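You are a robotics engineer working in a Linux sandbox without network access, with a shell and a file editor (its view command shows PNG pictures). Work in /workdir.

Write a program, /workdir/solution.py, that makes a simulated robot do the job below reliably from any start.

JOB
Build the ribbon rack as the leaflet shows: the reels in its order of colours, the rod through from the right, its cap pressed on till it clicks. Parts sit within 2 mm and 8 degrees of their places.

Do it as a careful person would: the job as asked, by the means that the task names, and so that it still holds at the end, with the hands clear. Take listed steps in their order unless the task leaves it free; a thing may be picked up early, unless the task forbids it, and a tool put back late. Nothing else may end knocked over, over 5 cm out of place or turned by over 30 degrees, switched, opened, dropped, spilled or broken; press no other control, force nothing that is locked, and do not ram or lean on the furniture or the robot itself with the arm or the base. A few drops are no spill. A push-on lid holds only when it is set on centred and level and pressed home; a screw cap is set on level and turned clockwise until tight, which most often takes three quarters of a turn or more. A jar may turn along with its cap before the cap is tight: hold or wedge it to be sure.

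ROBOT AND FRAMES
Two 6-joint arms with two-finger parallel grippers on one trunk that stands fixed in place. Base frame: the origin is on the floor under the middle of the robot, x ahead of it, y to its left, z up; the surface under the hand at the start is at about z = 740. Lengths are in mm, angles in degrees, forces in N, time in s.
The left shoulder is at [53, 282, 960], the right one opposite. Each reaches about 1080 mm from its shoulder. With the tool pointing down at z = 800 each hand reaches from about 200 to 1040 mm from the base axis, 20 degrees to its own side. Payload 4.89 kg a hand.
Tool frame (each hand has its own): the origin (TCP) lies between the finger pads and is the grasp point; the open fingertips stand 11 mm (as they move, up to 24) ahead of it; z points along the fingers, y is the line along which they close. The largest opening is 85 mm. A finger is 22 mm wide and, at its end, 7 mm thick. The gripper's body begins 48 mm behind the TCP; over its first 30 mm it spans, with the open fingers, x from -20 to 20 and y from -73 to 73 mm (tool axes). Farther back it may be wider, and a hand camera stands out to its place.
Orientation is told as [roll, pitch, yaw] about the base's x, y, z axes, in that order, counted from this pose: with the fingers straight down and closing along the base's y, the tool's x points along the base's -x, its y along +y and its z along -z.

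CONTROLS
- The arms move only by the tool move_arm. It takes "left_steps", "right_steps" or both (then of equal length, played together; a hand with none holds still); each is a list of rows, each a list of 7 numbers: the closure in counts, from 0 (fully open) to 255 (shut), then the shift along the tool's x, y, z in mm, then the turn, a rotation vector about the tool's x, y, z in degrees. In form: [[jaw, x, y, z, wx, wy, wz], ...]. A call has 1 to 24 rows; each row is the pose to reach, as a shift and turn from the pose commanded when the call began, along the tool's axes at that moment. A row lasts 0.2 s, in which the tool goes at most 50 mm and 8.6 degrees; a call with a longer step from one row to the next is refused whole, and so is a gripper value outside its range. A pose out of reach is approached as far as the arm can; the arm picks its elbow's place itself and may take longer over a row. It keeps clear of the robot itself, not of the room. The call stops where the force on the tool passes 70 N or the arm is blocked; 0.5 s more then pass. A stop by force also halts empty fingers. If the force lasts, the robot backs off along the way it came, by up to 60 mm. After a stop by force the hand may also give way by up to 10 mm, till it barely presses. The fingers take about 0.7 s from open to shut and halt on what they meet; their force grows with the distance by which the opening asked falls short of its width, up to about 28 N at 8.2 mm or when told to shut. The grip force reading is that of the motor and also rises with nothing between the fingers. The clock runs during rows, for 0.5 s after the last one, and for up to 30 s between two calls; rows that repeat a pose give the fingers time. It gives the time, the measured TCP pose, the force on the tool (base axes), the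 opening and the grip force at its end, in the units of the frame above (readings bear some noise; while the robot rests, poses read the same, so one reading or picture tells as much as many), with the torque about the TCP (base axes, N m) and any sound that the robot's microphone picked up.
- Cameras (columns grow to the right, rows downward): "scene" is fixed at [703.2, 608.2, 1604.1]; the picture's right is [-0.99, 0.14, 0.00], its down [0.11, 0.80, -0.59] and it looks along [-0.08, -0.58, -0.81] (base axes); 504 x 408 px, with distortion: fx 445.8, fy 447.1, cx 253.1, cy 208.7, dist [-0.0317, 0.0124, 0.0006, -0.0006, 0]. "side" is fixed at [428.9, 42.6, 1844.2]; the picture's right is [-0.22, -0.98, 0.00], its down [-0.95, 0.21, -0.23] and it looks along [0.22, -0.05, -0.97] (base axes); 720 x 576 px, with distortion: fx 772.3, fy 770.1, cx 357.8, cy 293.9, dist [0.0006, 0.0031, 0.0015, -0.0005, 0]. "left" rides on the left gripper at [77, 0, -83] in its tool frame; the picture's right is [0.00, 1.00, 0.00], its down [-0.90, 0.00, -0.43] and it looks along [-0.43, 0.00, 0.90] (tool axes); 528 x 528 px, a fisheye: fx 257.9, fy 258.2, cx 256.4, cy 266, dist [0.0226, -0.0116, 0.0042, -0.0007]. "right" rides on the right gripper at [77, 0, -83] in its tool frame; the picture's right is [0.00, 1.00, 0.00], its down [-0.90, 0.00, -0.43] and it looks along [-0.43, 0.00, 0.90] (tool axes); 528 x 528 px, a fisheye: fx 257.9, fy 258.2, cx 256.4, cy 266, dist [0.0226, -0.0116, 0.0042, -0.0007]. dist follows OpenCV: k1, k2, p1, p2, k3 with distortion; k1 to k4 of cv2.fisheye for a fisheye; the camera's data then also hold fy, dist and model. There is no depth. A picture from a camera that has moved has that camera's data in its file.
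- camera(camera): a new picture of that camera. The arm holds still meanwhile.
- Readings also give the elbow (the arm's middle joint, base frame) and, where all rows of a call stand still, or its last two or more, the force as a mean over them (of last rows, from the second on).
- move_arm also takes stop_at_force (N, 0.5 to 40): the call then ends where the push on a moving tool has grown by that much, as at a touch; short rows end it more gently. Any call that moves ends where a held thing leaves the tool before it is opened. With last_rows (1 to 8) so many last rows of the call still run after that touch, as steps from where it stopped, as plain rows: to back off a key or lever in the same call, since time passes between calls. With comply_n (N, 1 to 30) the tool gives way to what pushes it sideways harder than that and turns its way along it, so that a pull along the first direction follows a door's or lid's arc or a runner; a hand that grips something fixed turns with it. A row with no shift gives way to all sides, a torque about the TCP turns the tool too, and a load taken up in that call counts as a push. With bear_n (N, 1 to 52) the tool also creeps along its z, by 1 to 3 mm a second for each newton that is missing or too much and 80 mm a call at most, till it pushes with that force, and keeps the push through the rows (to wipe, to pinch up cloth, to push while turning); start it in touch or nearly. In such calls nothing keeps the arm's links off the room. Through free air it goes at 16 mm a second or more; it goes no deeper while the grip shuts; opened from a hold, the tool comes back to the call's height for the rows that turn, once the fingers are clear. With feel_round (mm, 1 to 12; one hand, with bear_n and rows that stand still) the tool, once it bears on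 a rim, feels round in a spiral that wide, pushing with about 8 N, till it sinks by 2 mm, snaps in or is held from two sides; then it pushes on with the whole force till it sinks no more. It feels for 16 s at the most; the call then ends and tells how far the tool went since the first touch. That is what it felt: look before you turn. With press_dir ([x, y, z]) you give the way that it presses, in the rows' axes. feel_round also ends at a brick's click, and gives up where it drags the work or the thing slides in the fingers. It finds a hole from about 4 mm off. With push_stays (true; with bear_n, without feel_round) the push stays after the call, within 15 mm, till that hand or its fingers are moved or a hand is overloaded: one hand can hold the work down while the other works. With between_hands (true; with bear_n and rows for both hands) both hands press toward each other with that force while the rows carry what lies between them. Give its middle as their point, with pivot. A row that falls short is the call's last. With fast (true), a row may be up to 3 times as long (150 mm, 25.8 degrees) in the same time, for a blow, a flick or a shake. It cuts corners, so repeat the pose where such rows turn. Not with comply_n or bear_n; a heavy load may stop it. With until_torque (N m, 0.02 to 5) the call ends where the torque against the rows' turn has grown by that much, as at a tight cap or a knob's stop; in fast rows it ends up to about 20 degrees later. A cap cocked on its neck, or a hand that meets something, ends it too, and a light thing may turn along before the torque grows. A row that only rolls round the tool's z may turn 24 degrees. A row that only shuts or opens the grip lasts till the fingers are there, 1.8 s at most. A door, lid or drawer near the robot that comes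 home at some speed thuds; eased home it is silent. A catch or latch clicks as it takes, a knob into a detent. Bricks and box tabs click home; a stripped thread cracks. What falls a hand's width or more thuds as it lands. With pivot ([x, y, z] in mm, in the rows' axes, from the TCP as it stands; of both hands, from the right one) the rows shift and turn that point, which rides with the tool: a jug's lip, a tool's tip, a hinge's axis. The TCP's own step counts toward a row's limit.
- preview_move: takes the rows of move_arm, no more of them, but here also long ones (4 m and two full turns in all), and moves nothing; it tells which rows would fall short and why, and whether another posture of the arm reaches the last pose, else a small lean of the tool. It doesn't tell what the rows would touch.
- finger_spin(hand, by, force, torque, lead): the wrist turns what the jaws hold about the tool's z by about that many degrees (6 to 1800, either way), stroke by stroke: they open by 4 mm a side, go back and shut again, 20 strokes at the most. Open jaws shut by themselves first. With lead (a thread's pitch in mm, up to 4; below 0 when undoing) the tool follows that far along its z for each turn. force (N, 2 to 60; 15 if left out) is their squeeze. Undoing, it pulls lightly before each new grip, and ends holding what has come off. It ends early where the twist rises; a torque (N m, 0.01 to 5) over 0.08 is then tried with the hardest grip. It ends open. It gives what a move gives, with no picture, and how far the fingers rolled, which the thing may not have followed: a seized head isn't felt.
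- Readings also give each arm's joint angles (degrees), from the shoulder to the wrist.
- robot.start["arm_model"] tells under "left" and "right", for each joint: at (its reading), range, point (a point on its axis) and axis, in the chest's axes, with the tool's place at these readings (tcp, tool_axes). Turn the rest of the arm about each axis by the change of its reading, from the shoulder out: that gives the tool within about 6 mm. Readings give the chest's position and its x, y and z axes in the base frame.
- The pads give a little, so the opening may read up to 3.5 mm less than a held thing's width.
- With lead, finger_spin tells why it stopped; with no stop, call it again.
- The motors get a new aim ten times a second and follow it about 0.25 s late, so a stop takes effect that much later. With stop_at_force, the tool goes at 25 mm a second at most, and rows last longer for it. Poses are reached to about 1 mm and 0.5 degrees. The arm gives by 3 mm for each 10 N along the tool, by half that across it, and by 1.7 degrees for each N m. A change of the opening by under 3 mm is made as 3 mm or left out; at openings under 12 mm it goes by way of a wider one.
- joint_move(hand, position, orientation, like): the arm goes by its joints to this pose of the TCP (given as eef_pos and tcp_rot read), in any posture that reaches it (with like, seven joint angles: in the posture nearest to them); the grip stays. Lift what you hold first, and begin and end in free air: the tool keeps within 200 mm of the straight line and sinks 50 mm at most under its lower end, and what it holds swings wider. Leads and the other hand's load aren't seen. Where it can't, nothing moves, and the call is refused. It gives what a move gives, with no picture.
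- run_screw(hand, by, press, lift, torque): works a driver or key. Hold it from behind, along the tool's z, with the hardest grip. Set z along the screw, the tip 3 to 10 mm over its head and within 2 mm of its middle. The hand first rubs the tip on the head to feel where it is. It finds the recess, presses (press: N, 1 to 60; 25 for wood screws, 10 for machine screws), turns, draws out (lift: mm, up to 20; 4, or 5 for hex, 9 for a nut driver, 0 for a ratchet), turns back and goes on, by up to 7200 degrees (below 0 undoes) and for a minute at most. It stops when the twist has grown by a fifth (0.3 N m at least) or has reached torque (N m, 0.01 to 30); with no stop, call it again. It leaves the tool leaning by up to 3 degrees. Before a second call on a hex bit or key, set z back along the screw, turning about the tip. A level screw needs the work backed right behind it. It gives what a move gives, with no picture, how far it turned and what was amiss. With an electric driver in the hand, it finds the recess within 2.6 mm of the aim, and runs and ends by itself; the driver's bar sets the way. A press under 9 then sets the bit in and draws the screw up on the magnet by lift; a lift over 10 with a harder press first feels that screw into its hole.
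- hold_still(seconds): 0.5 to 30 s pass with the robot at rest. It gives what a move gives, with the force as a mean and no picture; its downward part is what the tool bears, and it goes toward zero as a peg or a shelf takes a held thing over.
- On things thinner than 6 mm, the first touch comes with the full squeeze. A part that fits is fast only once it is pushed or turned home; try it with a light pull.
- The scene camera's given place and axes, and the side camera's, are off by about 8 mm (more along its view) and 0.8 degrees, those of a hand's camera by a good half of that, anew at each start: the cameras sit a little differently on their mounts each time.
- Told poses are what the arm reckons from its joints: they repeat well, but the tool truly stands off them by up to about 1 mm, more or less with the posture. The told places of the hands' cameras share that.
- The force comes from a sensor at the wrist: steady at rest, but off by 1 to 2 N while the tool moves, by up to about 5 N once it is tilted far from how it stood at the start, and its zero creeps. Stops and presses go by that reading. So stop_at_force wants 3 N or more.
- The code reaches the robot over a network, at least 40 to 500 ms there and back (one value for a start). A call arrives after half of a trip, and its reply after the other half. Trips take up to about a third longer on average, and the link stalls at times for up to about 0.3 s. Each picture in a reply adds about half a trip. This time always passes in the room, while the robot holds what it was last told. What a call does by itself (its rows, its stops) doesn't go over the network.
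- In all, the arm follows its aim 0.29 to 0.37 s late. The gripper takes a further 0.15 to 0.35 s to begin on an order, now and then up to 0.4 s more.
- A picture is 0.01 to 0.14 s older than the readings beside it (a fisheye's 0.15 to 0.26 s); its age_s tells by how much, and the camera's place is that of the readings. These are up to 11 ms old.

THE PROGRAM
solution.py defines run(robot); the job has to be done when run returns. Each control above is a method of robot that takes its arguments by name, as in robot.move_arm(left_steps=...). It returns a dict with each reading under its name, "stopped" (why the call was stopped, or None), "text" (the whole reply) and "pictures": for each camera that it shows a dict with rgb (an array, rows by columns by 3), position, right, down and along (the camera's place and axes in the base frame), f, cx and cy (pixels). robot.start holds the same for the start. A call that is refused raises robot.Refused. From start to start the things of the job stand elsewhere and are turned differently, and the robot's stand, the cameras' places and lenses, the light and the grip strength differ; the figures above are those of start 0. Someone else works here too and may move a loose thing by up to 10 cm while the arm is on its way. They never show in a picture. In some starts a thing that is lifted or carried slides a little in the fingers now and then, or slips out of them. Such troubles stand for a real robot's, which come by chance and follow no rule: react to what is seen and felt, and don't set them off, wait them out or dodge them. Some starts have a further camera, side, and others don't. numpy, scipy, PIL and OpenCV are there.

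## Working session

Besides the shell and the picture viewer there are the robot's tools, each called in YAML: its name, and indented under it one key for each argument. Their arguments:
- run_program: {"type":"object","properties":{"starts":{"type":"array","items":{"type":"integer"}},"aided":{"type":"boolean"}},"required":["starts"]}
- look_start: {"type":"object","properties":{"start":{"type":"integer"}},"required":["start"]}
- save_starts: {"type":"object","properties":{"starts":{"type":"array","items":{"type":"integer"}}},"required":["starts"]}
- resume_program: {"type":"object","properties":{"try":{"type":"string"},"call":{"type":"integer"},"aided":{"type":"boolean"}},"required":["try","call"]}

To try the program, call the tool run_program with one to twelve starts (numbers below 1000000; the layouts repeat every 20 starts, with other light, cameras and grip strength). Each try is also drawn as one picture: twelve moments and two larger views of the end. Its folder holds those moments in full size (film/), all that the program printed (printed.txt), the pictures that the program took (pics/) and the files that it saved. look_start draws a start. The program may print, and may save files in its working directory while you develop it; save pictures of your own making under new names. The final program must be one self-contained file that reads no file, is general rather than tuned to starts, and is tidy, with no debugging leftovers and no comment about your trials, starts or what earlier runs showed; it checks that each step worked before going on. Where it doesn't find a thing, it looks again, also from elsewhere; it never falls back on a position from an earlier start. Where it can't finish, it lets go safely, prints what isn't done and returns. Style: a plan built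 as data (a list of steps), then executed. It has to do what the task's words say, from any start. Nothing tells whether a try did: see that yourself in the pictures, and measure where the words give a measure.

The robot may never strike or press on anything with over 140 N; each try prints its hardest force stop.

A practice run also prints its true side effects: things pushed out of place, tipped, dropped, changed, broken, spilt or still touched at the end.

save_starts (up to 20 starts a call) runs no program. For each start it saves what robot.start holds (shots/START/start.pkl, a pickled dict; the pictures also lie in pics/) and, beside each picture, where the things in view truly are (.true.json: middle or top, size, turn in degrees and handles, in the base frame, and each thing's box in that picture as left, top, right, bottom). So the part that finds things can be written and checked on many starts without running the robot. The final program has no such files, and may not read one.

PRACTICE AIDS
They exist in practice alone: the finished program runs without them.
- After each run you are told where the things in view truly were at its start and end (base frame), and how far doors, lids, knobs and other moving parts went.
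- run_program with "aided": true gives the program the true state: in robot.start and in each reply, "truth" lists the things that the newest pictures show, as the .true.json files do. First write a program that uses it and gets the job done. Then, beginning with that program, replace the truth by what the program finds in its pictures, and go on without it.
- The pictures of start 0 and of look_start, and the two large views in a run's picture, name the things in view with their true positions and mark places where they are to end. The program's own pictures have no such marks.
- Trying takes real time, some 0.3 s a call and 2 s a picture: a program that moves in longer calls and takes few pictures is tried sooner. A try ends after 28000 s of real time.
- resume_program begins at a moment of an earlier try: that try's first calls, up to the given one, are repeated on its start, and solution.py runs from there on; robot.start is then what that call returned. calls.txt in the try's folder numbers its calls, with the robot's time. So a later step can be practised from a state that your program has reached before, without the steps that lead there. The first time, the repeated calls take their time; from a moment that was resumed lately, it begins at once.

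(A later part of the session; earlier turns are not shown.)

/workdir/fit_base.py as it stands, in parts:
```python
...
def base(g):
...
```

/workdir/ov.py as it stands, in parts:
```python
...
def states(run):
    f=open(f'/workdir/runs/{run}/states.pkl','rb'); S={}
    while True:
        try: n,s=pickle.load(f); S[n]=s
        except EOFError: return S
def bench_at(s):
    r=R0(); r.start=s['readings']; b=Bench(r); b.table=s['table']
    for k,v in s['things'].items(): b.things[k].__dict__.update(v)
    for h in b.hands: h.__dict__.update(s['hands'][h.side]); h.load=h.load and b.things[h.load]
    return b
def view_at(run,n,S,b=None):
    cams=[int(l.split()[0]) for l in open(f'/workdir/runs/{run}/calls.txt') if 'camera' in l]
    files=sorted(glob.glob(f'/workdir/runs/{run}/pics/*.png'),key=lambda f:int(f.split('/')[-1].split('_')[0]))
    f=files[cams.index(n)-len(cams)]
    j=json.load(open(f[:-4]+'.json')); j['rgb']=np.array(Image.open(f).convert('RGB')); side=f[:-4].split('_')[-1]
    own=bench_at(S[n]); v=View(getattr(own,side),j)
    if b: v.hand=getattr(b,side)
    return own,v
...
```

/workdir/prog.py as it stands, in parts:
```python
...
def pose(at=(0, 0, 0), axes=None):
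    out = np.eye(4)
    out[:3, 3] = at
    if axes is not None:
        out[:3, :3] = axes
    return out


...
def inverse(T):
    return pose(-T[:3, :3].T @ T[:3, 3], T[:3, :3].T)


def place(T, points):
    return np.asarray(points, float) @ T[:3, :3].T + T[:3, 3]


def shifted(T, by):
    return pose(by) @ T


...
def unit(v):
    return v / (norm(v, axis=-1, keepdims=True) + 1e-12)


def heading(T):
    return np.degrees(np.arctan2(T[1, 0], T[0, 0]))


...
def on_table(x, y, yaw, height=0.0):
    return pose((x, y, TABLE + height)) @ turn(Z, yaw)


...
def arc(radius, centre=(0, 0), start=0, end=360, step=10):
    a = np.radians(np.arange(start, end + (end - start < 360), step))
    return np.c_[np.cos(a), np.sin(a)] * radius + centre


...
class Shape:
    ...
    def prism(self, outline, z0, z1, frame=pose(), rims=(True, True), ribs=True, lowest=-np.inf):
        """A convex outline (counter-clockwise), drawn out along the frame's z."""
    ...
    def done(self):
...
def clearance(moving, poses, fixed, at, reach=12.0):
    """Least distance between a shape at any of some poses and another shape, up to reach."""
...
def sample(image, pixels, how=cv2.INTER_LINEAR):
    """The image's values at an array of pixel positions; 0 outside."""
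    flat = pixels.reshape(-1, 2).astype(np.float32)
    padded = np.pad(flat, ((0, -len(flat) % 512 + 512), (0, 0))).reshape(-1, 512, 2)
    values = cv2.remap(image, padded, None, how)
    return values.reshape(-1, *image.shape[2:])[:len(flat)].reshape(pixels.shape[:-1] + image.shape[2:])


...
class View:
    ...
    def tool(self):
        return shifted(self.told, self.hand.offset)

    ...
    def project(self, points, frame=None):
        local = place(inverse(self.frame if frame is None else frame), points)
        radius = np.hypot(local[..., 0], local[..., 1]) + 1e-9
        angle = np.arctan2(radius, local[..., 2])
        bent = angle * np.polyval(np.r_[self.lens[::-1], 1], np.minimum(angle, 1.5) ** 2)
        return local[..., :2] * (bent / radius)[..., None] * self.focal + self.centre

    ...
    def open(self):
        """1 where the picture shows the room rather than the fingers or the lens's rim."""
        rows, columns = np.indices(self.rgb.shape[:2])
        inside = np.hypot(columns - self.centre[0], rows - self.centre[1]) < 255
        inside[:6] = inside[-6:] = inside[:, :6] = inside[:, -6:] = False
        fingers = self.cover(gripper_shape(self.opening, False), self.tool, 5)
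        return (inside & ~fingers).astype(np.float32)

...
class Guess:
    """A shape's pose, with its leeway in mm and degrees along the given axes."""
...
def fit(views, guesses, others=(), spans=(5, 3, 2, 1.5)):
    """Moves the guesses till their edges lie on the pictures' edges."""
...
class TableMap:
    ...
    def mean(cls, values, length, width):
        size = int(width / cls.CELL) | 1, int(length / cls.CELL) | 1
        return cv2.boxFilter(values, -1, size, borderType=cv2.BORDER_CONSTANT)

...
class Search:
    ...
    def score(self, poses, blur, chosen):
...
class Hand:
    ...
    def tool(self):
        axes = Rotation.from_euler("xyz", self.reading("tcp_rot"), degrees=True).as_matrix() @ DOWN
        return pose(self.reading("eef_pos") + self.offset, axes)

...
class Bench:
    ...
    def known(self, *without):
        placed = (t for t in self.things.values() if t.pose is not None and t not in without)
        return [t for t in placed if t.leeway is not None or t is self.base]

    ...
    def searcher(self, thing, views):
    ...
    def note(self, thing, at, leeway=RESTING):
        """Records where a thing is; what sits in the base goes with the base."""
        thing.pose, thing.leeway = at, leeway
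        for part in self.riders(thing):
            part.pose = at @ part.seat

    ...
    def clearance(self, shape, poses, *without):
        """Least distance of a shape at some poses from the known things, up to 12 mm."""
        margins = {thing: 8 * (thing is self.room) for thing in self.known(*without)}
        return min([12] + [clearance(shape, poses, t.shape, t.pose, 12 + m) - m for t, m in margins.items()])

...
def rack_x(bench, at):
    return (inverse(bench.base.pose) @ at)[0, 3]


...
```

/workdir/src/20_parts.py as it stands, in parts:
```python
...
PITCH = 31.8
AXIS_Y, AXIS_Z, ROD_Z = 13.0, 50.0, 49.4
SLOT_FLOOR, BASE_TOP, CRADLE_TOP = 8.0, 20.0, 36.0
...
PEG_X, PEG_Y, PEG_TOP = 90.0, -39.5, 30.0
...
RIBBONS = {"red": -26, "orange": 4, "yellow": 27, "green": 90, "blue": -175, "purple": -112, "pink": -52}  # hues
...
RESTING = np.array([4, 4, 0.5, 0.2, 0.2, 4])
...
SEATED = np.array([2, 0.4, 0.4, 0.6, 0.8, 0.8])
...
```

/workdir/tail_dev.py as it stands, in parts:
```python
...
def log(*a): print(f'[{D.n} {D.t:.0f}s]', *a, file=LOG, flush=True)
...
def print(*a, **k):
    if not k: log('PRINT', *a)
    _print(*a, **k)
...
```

View /workdir/v/a.png

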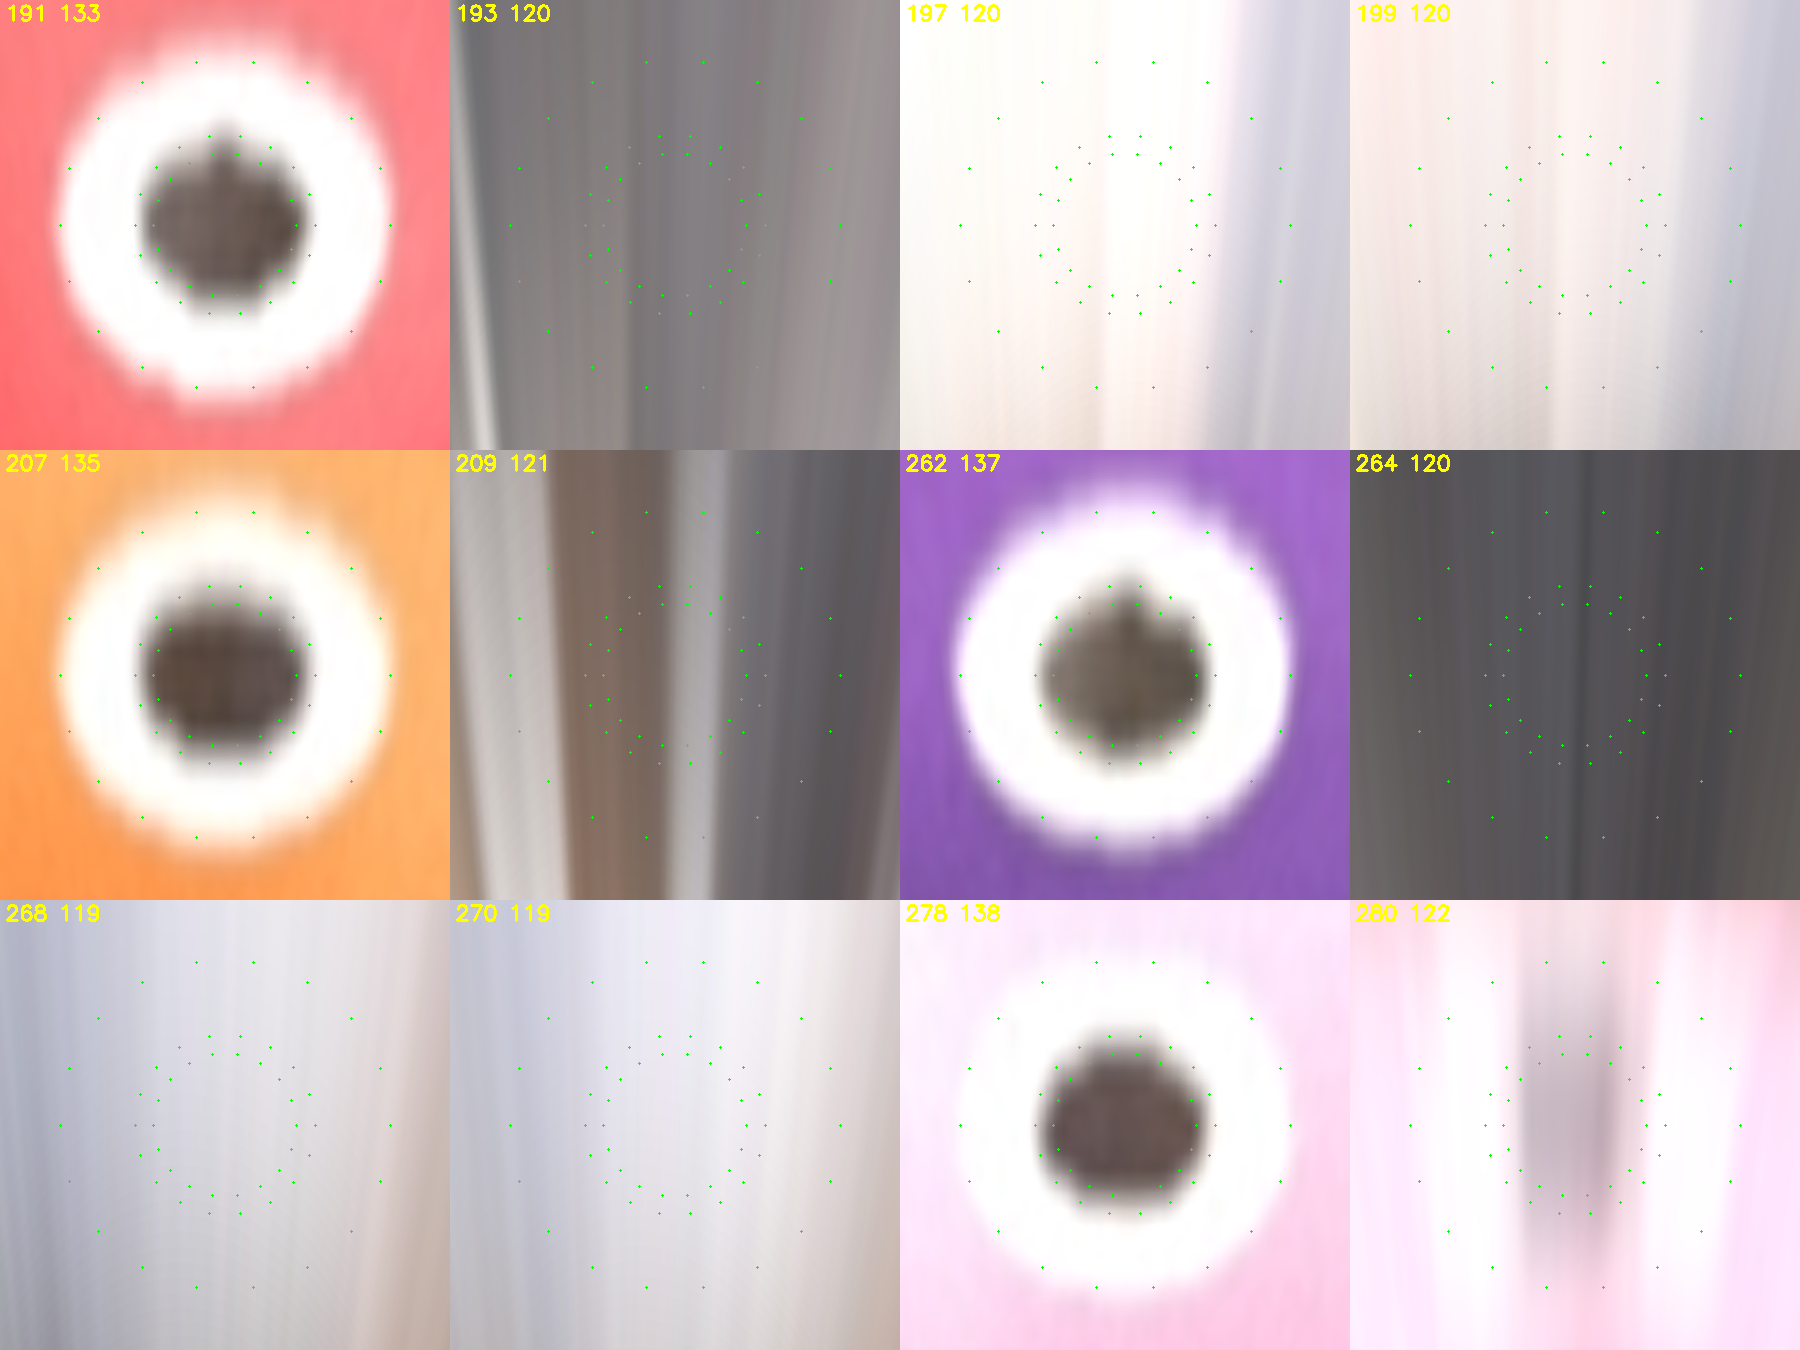

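```bash
cd /workdir && export OMP_NUM_THREADS=1 OPENBLAS_NUM_THREADS=1; grep camera runs/011_start60/calls.txt | awk '$1>436 && $1<470' | tr '\n' ' '; echo; cat > t_z.py <<'EOF'
from ov import *
run='011_start60'; S=states(run)
true=[.2,.5,-.7,-2.9,-2.6,-3.4,-3.0]
for ns in ([441,443],[446,448],[441,443,446,448],[451,453]):
    b=bench_at(S[ns[-1]]); views=[view_at(run,n,S,b)[1] for n in ns]
    T=[q for q in S[ns[-1]]['readings']['truth'] if q['name']=='rack base'][0]
    print(ns,'composite',(b.base.middle-T['centre']).round(1),heading(b.base.pose).round(2))
    g=Guess(b.base.shape,b.base.pose,RESTING); fit(views,[g],[(t.shape,t.pose) for t in b.known(b.base)],(4,3,2,1.5))
    b.note(b.base,g.pose); print('  base only',(b.base.middle-T['centre']).round(1),heading(b.base.pose).round(2),g.quality,g.support)
    for i,c in enumerate(RIBBONS):
        t=b.things[c+' reel']; seat=pose(((i-3)*PITCH,AXIS_Y,AXIS_Z)); out=[]
        for x0 in(-3,-1.5,0,1.5,3):
            g=Guess(t.shape,b.base.pose@shifted(seat,x0*X),SEATED,b.base.pose[:3,:3]); fit(views,[g],[(o.shape,o.pose) for o in b.known(t)],(3,2,1.5))
            out.append(f"{rack_x(b,g.pose)-seat[0,3]:+.1f}(q{g.quality:.2f})")
        print('  ',c,true[i],*out)
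EOF
python3 t_z.py
```

```text
438 1025.6 s camera 441 1036.8 s camera 443 1040.8 s camera 446 1052.1 s camera 448 1056.1 s camera 451 1067.4 s camera 453 1071.3 s camera 456 1082.0 s camera 458 1086.1 s camera 462 1096.2 s camera 466 1105.7 s camera 468 1111.8 s camera 
[441, 443] composite [-0.2  0.3 -0.5] -94.55
  base only [-0.4  0.2 -0.3] -94.54 0.8438177874186551 389
   red 0.2 -1.2(q0.56) -1.1(q0.58) +0.4(q0.92) +0.5(q0.94) +2.2(q0.72)
   orange 0.5 -2.4(q0.32) -1.3(q0.48) +0.4(q0.83) +1.2(q0.59) +1.7(q0.61)
   yellow -0.7 -3.3(q0.50) -0.9(q0.80) +0.3(q0.64) +0.4(q0.55) +2.8(q0.36)
   green -2.9 -2.5(q0.87) -1.2(q0.74) -0.8(q0.70) +1.5(q0.44) +3.7(q0.42)
   blue -2.6 -2.5(q0.65) -2.3(q0.67) -1.3(q0.65) +0.6(q0.42) +3.0(q0.38)
   purple -3.4 -3.0(q0.57) -2.7(q0.62) -1.2(q0.65) +0.5(q0.36) +2.7(q0.41)
   pink -3.0 -3.2(q0.78) -3.1(q0.79) -3.0(q0.77) -0.2(q0.42) -0.0(q0.44)
[446, 448] composite [-0.  1.  0.] -94.63
  base only [0.  0.7 0.1] -94.61 0.6983122362869199 331
   red 0.2 -2.5(q0.58) -2.4(q0.56) +0.1(q0.71) +0.3(q0.71) +0.4(q0.71)
   orange 0.5 -2.1(q0.54) +0.4(q0.51) +0.6(q0.52) +0.9(q0.57) +1.1(q0.62)
   yellow -0.7 -3.9(q0.41) -0.2(q0.66) -0.2(q0.65) -0.1(q0.62) +2.8(q0.37)
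   green -2.9 -2.2(q0.52) -1.7(q0.55) -1.6(q0.55) +0.6(q0.39) +3.1(q0.28)
   blue -2.6 -2.7(q0.59) -2.0(q0.56) -1.6(q0.51) +0.3(q0.44) +1.9(q0.33)
   purple -3.4 -2.7(q0.69) -1.3(q0.55) -1.3(q0.56) +2.1(q0.38) +2.2(q0.39)
   pink -3.0 -2.6(q0.72) -2.6(q0.68) -1.6(q0.58) +1.2(q0.21) +3.8(q0.25)
[441, 443, 446, 448] composite [-0.  1.  0.] -94.63
  base only [-0.2  0.5 -0.1] -94.53 0.7751046025104602 741
   red 0.2 -1.9(q0.61) -0.8(q0.61) +0.6(q0.85) +0.6(q0.86) +2.3(q0.65)
   orange 0.5 -1.8(q0.45) -1.0(q0.50) +0.8(q0.66) +0.9(q0.69) +2.0(q0.56)
   yellow -0.7 -2.4(q0.44) -0.5(q0.70) -0.5(q0.69) +0.5(q0.63) +2.2(q0.40)
   green -2.9 -2.3(q0.67) -1.8(q0.70) -0.7(q0.60) +1.4(q0.39) +2.1(q0.36)
   blue -2.6 -2.6(q0.57) -2.2(q0.54) -1.0(q0.53) +0.6(q0.38) +3.1(q0.36)
   purple -3.4 -3.1(q0.61) -1.7(q0.58) -1.6(q0.58) +1.7(q0.40) +2.0(q0.39)
   pink -3.0 -2.9(q0.71) -2.8(q0.72) -2.0(q0.63) +0.5(q0.31) +1.6(q0.31)
[451, 453] composite [-0.5  1.2  0.2] -94.54
  base only [-0.5  0.3  0. ] -94.51 0.849015317286652 388
   red 0.2 -1.3(q0.72) -1.2(q0.70) +0.4(q0.94) +0.5(q0.94) +2.2(q0.75)
   orange 0.5 -2.0(q0.50) -1.3(q0.47) +0.2(q0.92) +1.1(q0.67) +1.8(q0.58)
   yellow -0.7 -2.1(q0.36) -0.9(q0.71) +0.2(q0.67) +0.9(q0.59) +2.3(q0.35)
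   green -2.9 -2.6(q0.89) -1.3(q0.71) -0.7(q0.63) +1.4(q0.42) +3.2(q0.35)
   blue -2.6 -2.8(q0.71) -2.6(q0.73) -1.2(q0.61) +0.7(q0.45) +3.0(q0.37)
   purple -3.4 -3.0(q0.55) -2.4(q0.61) -1.4(q0.59) +0.5(q0.42) +2.7(q0.42)
   pink -3.0 -3.3(q0.78) -3.1(q0.76) -3.0(q0.75) -0.1(q0.51) +0.0(q0.52)
```

```bash
cd /workdir && export OMP_NUM_THREADS=1 OPENBLAS_NUM_THREADS=1; cat > t_z.py <<'EOF'
from ov import *
run='011_start60'; S=states(run)
true=[.2,.5,-.7,-2.9,-2.6,-3.4,-3.0]
def band(b,t,seat,views):
    xs=np.arange(-16,16.1,.25); ring=arc(25.8,start=30,end=150)
    pts=place(b.base.pose@seat,np.array([[(x,*p) for x in xs] for p in ring]))
    out=[];W=[]
    for v in views:
        mid=pts[:,len(xs)//2]; n=unit(mid-(b.base.pose@seat)[:3,3]); facing=np.sum(unit(v.eye-mid)*n,1)
        px=v.project(pts); ok=(facing>.75)&(sample(v.open,px).min(1)>0)
        if not ok.any(): out.append(np.nan); continue
        col=sample(v.linear,px[ok]); own=np.median(col[:,np.abs(xs)<5],1)[:,None]
        same=np.clip(1.5-norm(col-own,axis=2)/norm(own,axis=2)/.25,0,1).mean(0)
        c=len(xs)//2
        right=np.minimum.accumulate(same[c:]).sum(); left=np.minimum.accumulate(same[c::-1]).sum()
        out.append(f'{(right-left)/8:+.1f}/{(right+left)/4:.0f}')
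    return out
for ns in ([441,443],[446,448],[451,453]):
    b=bench_at(S[ns[-1]]); views=[view_at(run,n,S,b)[1] for n in ns]
    g=Guess(b.base.shape,b.base.pose,RESTING); fit(views,[g],[(t.shape,t.pose) for t in b.known(b.base)],(4,3,2,1.5))
    b.note(b.base,g.pose); print(ns)
    for i,c in enumerate(RIBBONS):
        t=b.things[c+' reel']; seat=pose(((i-3)*PITCH,AXIS_Y,AXIS_Z)); out=[]
        s=b.searcher(t,views)
        for x0 in(-3,-1.5,0,1.5,3):
            g=Guess(t.shape,b.base.pose@shifted(seat,x0*X),SEATED,b.base.pose[:3,:3]); fit(views,[g],[(o.shape,o.pose) for o in b.known(t)],(3,2,1.5))
            out.append((round(g.quality+s.score(g.pose[None],1,[0,1])[0],2),round(rack_x(b,g.pose)-seat[0,3],1)))
        print('  ',c,true[i],*[f'{m}:{x}' for m,x in sorted(out)[::-1][:3]],' band',band(b,t,seat,views))
EOF
python3 t_z.py
```

```text
[441, 443]
   red 0.2 1.37:0.5 1.34:0.4 1.12:2.2  band ['+1.0/18', '+1.6/16']
   orange 0.5 1.24:0.4 0.98:1.7 0.98:1.2  band ['+1.5/22', '+0.1/21']
   yellow -0.7 1.04:-0.9 0.89:0.3 0.78:0.4  band ['+1.1/23', '-0.8/21']
   green -2.9 0.99:-2.5 0.85:-1.2 0.82:-0.8  band ['-2.0/17', '-2.7/18']
   blue -2.6 0.8:-2.3 0.78:-2.5 0.77:-1.3  band [nan, '-2.6/18']
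   purple -3.4 0.72:-1.2 0.69:-2.7 0.64:-3.0  band [nan, '-2.5/18']
   pink -3.0 0.88:-3.1 0.87:-3.2 0.86:-3.0  band [nan, '-3.9/20']
[446, 448]
   red 0.2 0.8:0.4 0.8:0.3 0.8:0.1  band [nan, nan]
   orange 0.5 0.76:1.1 0.72:0.9 0.68:-2.1  band [nan, '-0.5/19']
   yellow -0.7 0.8:-0.2 0.78:-0.2 0.76:-0.1  band [nan, '-1.4/21']
   green -2.9 0.67:-1.7 0.66:-1.6 0.65:-2.2  band ['-2.3/16', '-2.6/17']
   blue -2.6 0.8:-2.7 0.77:-2.0 0.72:-1.6  band ['-2.4/17', '-2.5/18']
   purple -3.4 1.04:-2.7 0.86:-1.3 0.86:-1.3  band ['-2.4/18', '-2.7/18']
   pink -3.0 1.04:-2.6 1.0:-2.6 0.9:-1.6  band ['-3.2/22', '-2.8/21']
[451, 453]
   red 0.2 1.31:0.5 1.31:0.4 1.1:2.2  band ['+0.9/18', '+1.3/16']
   orange 0.5 1.32:0.2 1.05:1.1 0.93:1.8  band ['+1.2/21', '-0.2/20']
   yellow -0.7 0.97:-0.9 0.93:0.2 0.85:0.9  band ['+0.7/23', '-0.9/21']
   green -2.9 1.01:-2.6 0.83:-1.3 0.75:-0.7  band ['-2.3/17', '-2.7/18']
   blue -2.6 0.87:-2.6 0.86:-2.8 0.75:-1.2  band [nan, '-2.5/18']
   purple -3.4 0.69:-2.4 0.67:-1.4 0.63:-3.0  band [nan, '-2.7/18']
   pink -3.0 0.85:-3.3 0.84:-3.1 0.83:-3.0  band [nan, '-3.8/20']
```

```bash
cd /workdir && export OMP_NUM_THREADS=1 OPENBLAS_NUM_THREADS=1; cat > t_z.py <<'EOF'
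from ov import *
run='011_start60'; S=states(run)
for n in (411,415,419,435):
    b=bench_at(S[n]); h=b.right; R=inverse(b.base.pose); t=h.load
    rel=R@h.tool; print(n,rel[:3,3].round(1),rel[:3,2].round(2),'ruler',(R@h.tool@h.held)[:3,3].round(1),(R@h.tool@h.held)[:3,2].round(3),place(R@h.tool@h.held,[(-90,0,0),(90,0,0)]).round(1).tolist())
    print('   ',[(o.name,round(c,1)) for o in b.known(t) if (c:=clearance(h.shape,[h.tool],o.shape,o.pose))<5], S[n]['readings']['right_torque'])
EOF
python3 t_z.py; python3 ov.py 011 409 413 438 400 -f
```

```text
411 [  1.  -41.2  55.6] [ 0.    0.08 -1.  ] ruler [  0.8 -39.4  29.2] [ 0.   -0.09  1.  ] [[-89.2, -38.8, 29.4], [90.8, -40.0, 29.1]]
    [('yellow reel', np.float64(4.8)), ('green reel', np.float64(3.9)), ('blue reel', np.float64(4.7))] [-0.12, -0.03, -0.03]
415 [  0.3 -41.7  56.5] [ 0.    0.09 -1.  ] ruler [ -0.  -39.7  29.2] [ 0.   -0.09  1.  ] [[-90.0, -39.6, 29.4], [90.0, -39.8, 29.1]]
    [('green reel', np.float64(4.3))] [-0.22, -0.1, -0.02]
419 [  0.7 -41.6  56.4] [ 0.    0.09 -1.  ] ruler [  0.4 -39.5  29.6] [ 0.01 -0.09  1.  ] [[-89.6, -39.6, 30.2], [90.4, -39.5, 28.9]]
    [('green reel', np.float64(4.2))] [-0.1, -0.01, 0.0]
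435 [  0.7 -40.3  51.3] [ 0.03  0.08 -1.  ] ruler [  1.  -38.4  24.6] [-0.   -0.09  1.  ] [[-89.0, -38.5, 24.5], [91.0, -38.3, 24.7]]
    [('base', np.float64(2.4)), ('ruler', np.float64(1.8)), ('divider 3', np.float64(1.9)), ('divider 4', np.float64(2.7)), ('yellow reel', np.float64(1.6)), ('green reel', np.float64(-0.1)), ('blue reel', np.float64(1.3))] [-0.14, -0.08, -0.02]
```

View /workdir/v/a.png

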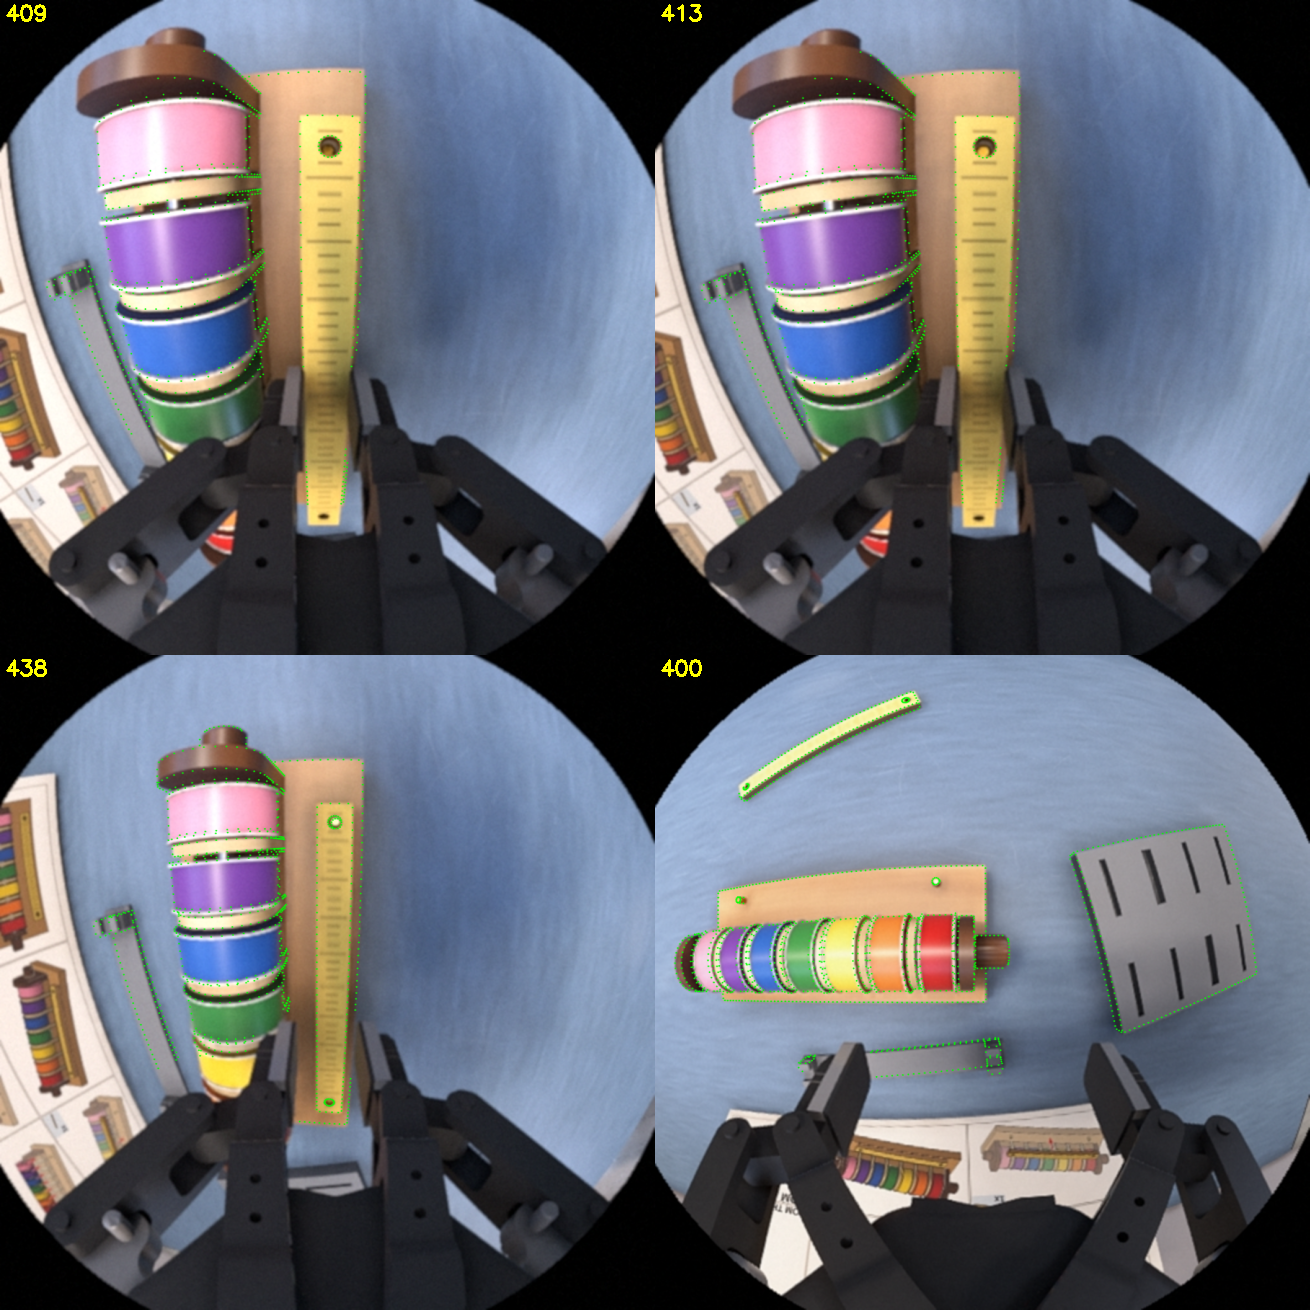

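```bash
cd /workdir && export OMP_NUM_THREADS=1 OPENBLAS_NUM_THREADS=1; cat > t_z.py <<'EOF'
from ov import *
ref=on_table(713.7,-27.8,-94.5)
peg=Shape().prism(arc(2.7,step=30),BASE_TOP,PEG_TOP,rims=(False,True)).done()
for run,lo,hi in (('008_start60',60,187),('009_start60',187,259),('010_start60',259,300),('011_start60',300,440)):
    S=states(run); L=[int(l[1:].split()[0]) for l in open(f'runs/{run}/log.txt') if 'sight base' in l]
    for n in [n for n in L if lo<n<hi][::2 if run<'011' else 1]:
        b,v=view_at(run,n,S)
        f=lambda p:f"{(inverse(ref)@p@pose((0,0,20)))[:3,3].round(1)-(0,0,20)} {heading(p)+94.5:+.2f}"
        others=[(t.shape,t.pose) for t in b.known(b.base)]
        g=Guess(b.base.shape,b.base.pose,np.array([1,1,.5,.2,.2,.5])); fit([v],[g],others,(3,2,1.5))
        s=''
        for x in(-90,90):
            p=Guess(peg,g.pose@pose((x,PEG_Y,0)),np.array([2,2,.01,.01,.01,.01])); fit([v],[p],others,(3,2,1.5))
            if p.support>7: s+=f' peg{(inverse(g.pose)@p.pose)[:2,3].round(1)}'
        print(n,v.hand.side[0],f(b.base.pose),'|',f(g.pose),f'q{g.quality:.2f} n{g.support}',s)
EOF
python3 t_z.py | sed 's/\([0-9]\.[0-9]\)[0-9]\{5,\}/\1/g'
```

```text
63 l [-0.5  1.4  0.3] +0.06 | [-0.5  1.4  0.2] +0.06 q0.85 n331  peg[ 90. -39.]
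68 l [-0.6  1.3  0.3] +0.06 | [-0.6  1.3  0.4] +0.07 q0.85 n331  peg[ 89.4 -39.5]
73 l [-0.5  1.1  0.3] +0.02 | [-0.5  1.2  0.4] +0.02 q0.85 n331  peg[ 90.  -38.6]
79 l [-0.3  0.9  0.1] -0.12 | [-0.3  0.9  0.1] -0.12 q0.87 n350  peg[ 89.3 -39.5]
89 l [ 0.2 -0.3  0.3] -0.17 | [ 0.2 -0.3  0.3] -0.16 q0.75 n167  peg[-91.3 -38.5]
99 l [-0.  -0.3  0.4] -0.18 | [-0.  -0.3  0.4] -0.18 q0.86 n235  peg[-90.7 -38.8]
105 l [ 0.3 -0.3  0.2] -0.15 | [ 0.3 -0.3  0.2] -0.15 q0.87 n349  peg[-90.3 -39.4] peg[ 88.3 -38.6]
115 l [0.4 0.1 0.5] -0.17 | [0.4 0.1 0.5] -0.16 q0.83 n200  peg[-89.9 -39.2]
125 l [0.  0.4 0.5] -0.16 | [-0.   0.4  0.5] -0.16 q0.81 n203  peg[-90.5 -39.2]
131 l [0.  0.3 0.1] -0.16 | [0.1 0.3 0.1] -0.16 q0.88 n307  peg[-89.6 -38.6]
141 l [-0.1  0.3  0.7] -0.16 | [-0.1  0.3  0.8] -0.15 q0.78 n142 
155 r [-0.2  0.2  0.8] -0.07 | [-0.2  0.2  0.8] -0.08 q0.87 n224  peg[ 91.  -39.2]
160 r [-0.1  0.1  0.5] -0.09 | [-0.1  0.1  0.5] -0.09 q0.87 n230  peg[ 89.7 -38.6]
165 r [0.1 0.1 0.6] -0.11 | [0.1 0.1 0.5] -0.11 q0.85 n219  peg[-88.7 -39.1] peg[ 90. -39.]
171 r [-0.   0.2  0.7] -0.08 | [-0.   0.2  0.7] -0.09 q0.87 n229  peg[-89.7 -39.4] peg[ 90.5 -39.6]
181 l [-0.4  1.2  0.3] -0.12 | [-0.4  1.2  0.3] -0.12 q0.80 n189  peg[ 89.7 -38.7]
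197 r [-0.4 -0.1  0.5] +0.27 | [-0.2 -0.2  0.6] +0.19 q0.88 n45 
204 r [ 0.1 -0.4  0.8] +0.18 | [ 0.1 -0.4  0.9] +0.21 q0.77 n64 
218 r [-0.1 -0.3  1.1] +0.15 | [-0.1 -0.3  1.1] +0.15 q0.82 n83  peg[-89.5 -39.7]
232 r [-0.1 -0.1  1. ] +0.16 | [-0.2 -0.1  1. ] +0.16 q0.81 n112  peg[-89.7 -39.8]
245 r [ 0.1 -0.5  0.7] -0.15 | [ 0.1 -0.5  0.7] -0.15 q0.85 n137 
268 r [0.3 0.7 0.6] +0.12 | [0.4 0.8 0.6] +0.07 q0.87 n45 
275 r [0.2 0.6 0.4] +0.11 | [0.4 0.7 0.4] +0.05 q0.79 n74 
285 r [-0.3  0.1  0.7] +0.20 | [-0.4  0.1  1. ] +0.19 q0.91 n145  peg[-90.8 -39.7]
295 l [ 0.2 -0.3  0. ] +0.03 | [ 0.5 -0.2  0.2] -0.03 q0.92 n166  peg[-89.8 -39.9] peg[ 88.7 -40.2]
311 r [-0.1  0.9  0.3] +0.01 | [-0.1  0.9  0.3] +0.01 q0.00 n0 
317 r [-0.5  0.9  0.2] +0.02 | [-0.5  0.9  0.2] +0.02 q0.00 n0 
322 l [ 0.1 -0.3 -0.1] +0.01 | [-0.1 -0.  -0.4] -0.08 q0.76 n239  peg[-90.9 -39.6] peg[ 91.4 -38.9]
324 l [ 0.1 -0.2 -0.2] -0.00 | [-0.1  0.1 -0.4] -0.08 q0.78 n249  peg[-89.3 -38.6] peg[ 89.1 -40.2]
326 l [ 0.   0.1 -0.5] +0.11 | [-0.1  0.4 -0.8] +0.01 q0.75 n247  peg[-89.4 -38.5] peg[ 89.9 -40.1]
328 l [-0.4  1.  -1.9] +0.31 | [-0.2  1.1 -2.1] +0.24 q0.64 n214  peg[-89.4 -38.9] peg[ 91.7 -39.9]
340 r [-1.3  0.8 -0.6] -0.10 | [-0.3  0.5  0.1] +0.02 q0.90 n176  peg[-90.6 -39.8] peg[ 90.6 -39.7]
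353 l [-0.  -0.6 -0.4] +0.11 | [ 0.  -0.5  0. ] +0.12 q0.84 n200  peg[-91.  -39.4] peg[ 88.2 -39. ]
355 l [-0.4 -0.7 -0.5] +0.14 | [-0.3 -0.6 -0.1] +0.11 q0.85 n203  peg[-91.2 -39.5] peg[ 87.7 -38.9]
394 r [-0.2  0.3  0.4] +0.09 | [-0.6  1.6  0.8] -0.01 q0.79 n68  peg[ 90.  -39.3]
400 l [ 0.  -0.1 -0.3] +0.03 | [ 0.3 -0.2 -0.1] +0.02 q0.92 n173  peg[ 89.6 -39.7]
409 r [-0.9 -0.   0.5] -0.18 | [0.4 0.2 0.2] -0.12 q0.55 n60 
413 r [-1.1 -0.3  0.5] -0.01 | [ 0.3 -0.2  0.2] -0.01 q0.76 n78 
417 r [-0.9 -0.1  0.2] +0.03 | [ 0.2  0.1 -0.2] -0.06 q0.72 n80 
421 r [-0.7 -0.   0.2] +0.01 | [ 0.  -0.  -0.1] -0.04 q0.71 n83 
425 r [-0.6 -0.1  0.3] +0.05 | [-0.   0.   0.1] -0.02 q0.65 n79 
429 r [-0.8 -0.2  0.2] +0.02 | [-0.  -0.2  0.1] +0.03 q0.77 n85 
433 r [-1.  -0.2  0.4] -0.01 | [-0.1 -0.2  0.4] -0.01 q0.79 n87 
438 r [-0.4  0.  -0.1] +0.02 | [-0.1 -0.  -0.1] -0.01 q0.62 n97  peg[ 89.6 -39.3]
```

```bash
cd /workdir && export OMP_NUM_THREADS=1 OPENBLAS_NUM_THREADS=1; cat > t_z.py <<'EOF'
from ov import *
run='011_start60'; S=states(run)
ims=[]
for n in (320,322,324,326,328):
    r=S[n]['readings']; print(n,r['left_eef_pos'],r['left_tcp_rot'],r['left_force'],'|',r['right_eef_pos'],r['right_tcp_rot'],r['right_force'],r['right_torque'])
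    b,v=view_at(run,n,S); print('   rod',(inverse(b.base.pose)@b.things['rod'].pose)[:3,3].round(1), place(inverse(on_table(713.7,-27.8,-94.5))@b.things['rod'].pose,[(0,0,0),(-254,0,0)]).round(1).tolist())
    ims.append(v.rgb)
d=np.abs(ims[4].astype(int)-ims[1]).clip(0,60).astype(np.uint8)*4
cv2.imwrite('v/a.png',cv2.resize(np.hstack([ims[4][...,::-1],d]),None,fx=1.6,fy=1.6))
EOF
python3 t_z.py
```

```text
320 [666.2, 35.6, 903.7] [-0.2, -20.1, -14.3] [-0.4, 0.2, 0.7] | [701.4, -354.5, 806.0] [-0.1, 1.3, -94.8] [-0.1, 1.0, -2.3] [-0.15, -0.01, -0.02]
   rod [383.7  12.9  49.9] [[383.2, 14.1, 49.1], [129.3, 15.0, 50.6]]
322 [666.3, 35.6, 903.8] [-0.2, -20.1, -14.3] [-0.2, 0.1, 0.9] | [703.5, -326.5, 805.8] [-0.2, 0.8, -94.5] [-0.2, 0.9, -1.4] [-0.13, -0.05, -0.02]
   rod [355.8  14.3  49.3] [[355.8, 14.1, 49.1], [101.8, 13.6, 48.4]]
324 [666.3, 35.6, 903.8] [-0.2, -20.1, -14.3] [-0.7, 0.3, 0.6] | [706.1, -278.2, 806.8] [-0.2, 0.8, -94.6] [0.2, 0.9, -2.3] [-0.13, 0.0, -0.03]
   rod [307.4  13.1  50.4] [[307.5, 12.8, 50.1], [53.5, 12.8, 49.4]]
326 [666.3, 35.6, 903.8] [-0.2, -20.1, -14.3] [-0.5, 0.4, 0.7] | [709.5, -226.8, 806.8] [0.2, 0.9, -94.6] [0.7, 1.0, -3.1] [-0.2, 0.08, -0.05]
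   rod [255.9  11.9  51.2] [[255.9, 12.3, 50.0], [1.9, 12.3, 49.7]]
328 [666.3, 35.6, 903.8] [-0.2, -20.1, -14.3] [-0.2, 0.1, 0.8] | [713.9, -176.7, 805.9] [0.3, 1.4, -94.2] [0.3, 0.7, -2.3] [-0.23, -0.01, -0.07]
   rod [205.7  11.4  52.3] [[205.5, 13.2, 48.6], [-48.5, 11.4, 50.6]]
```

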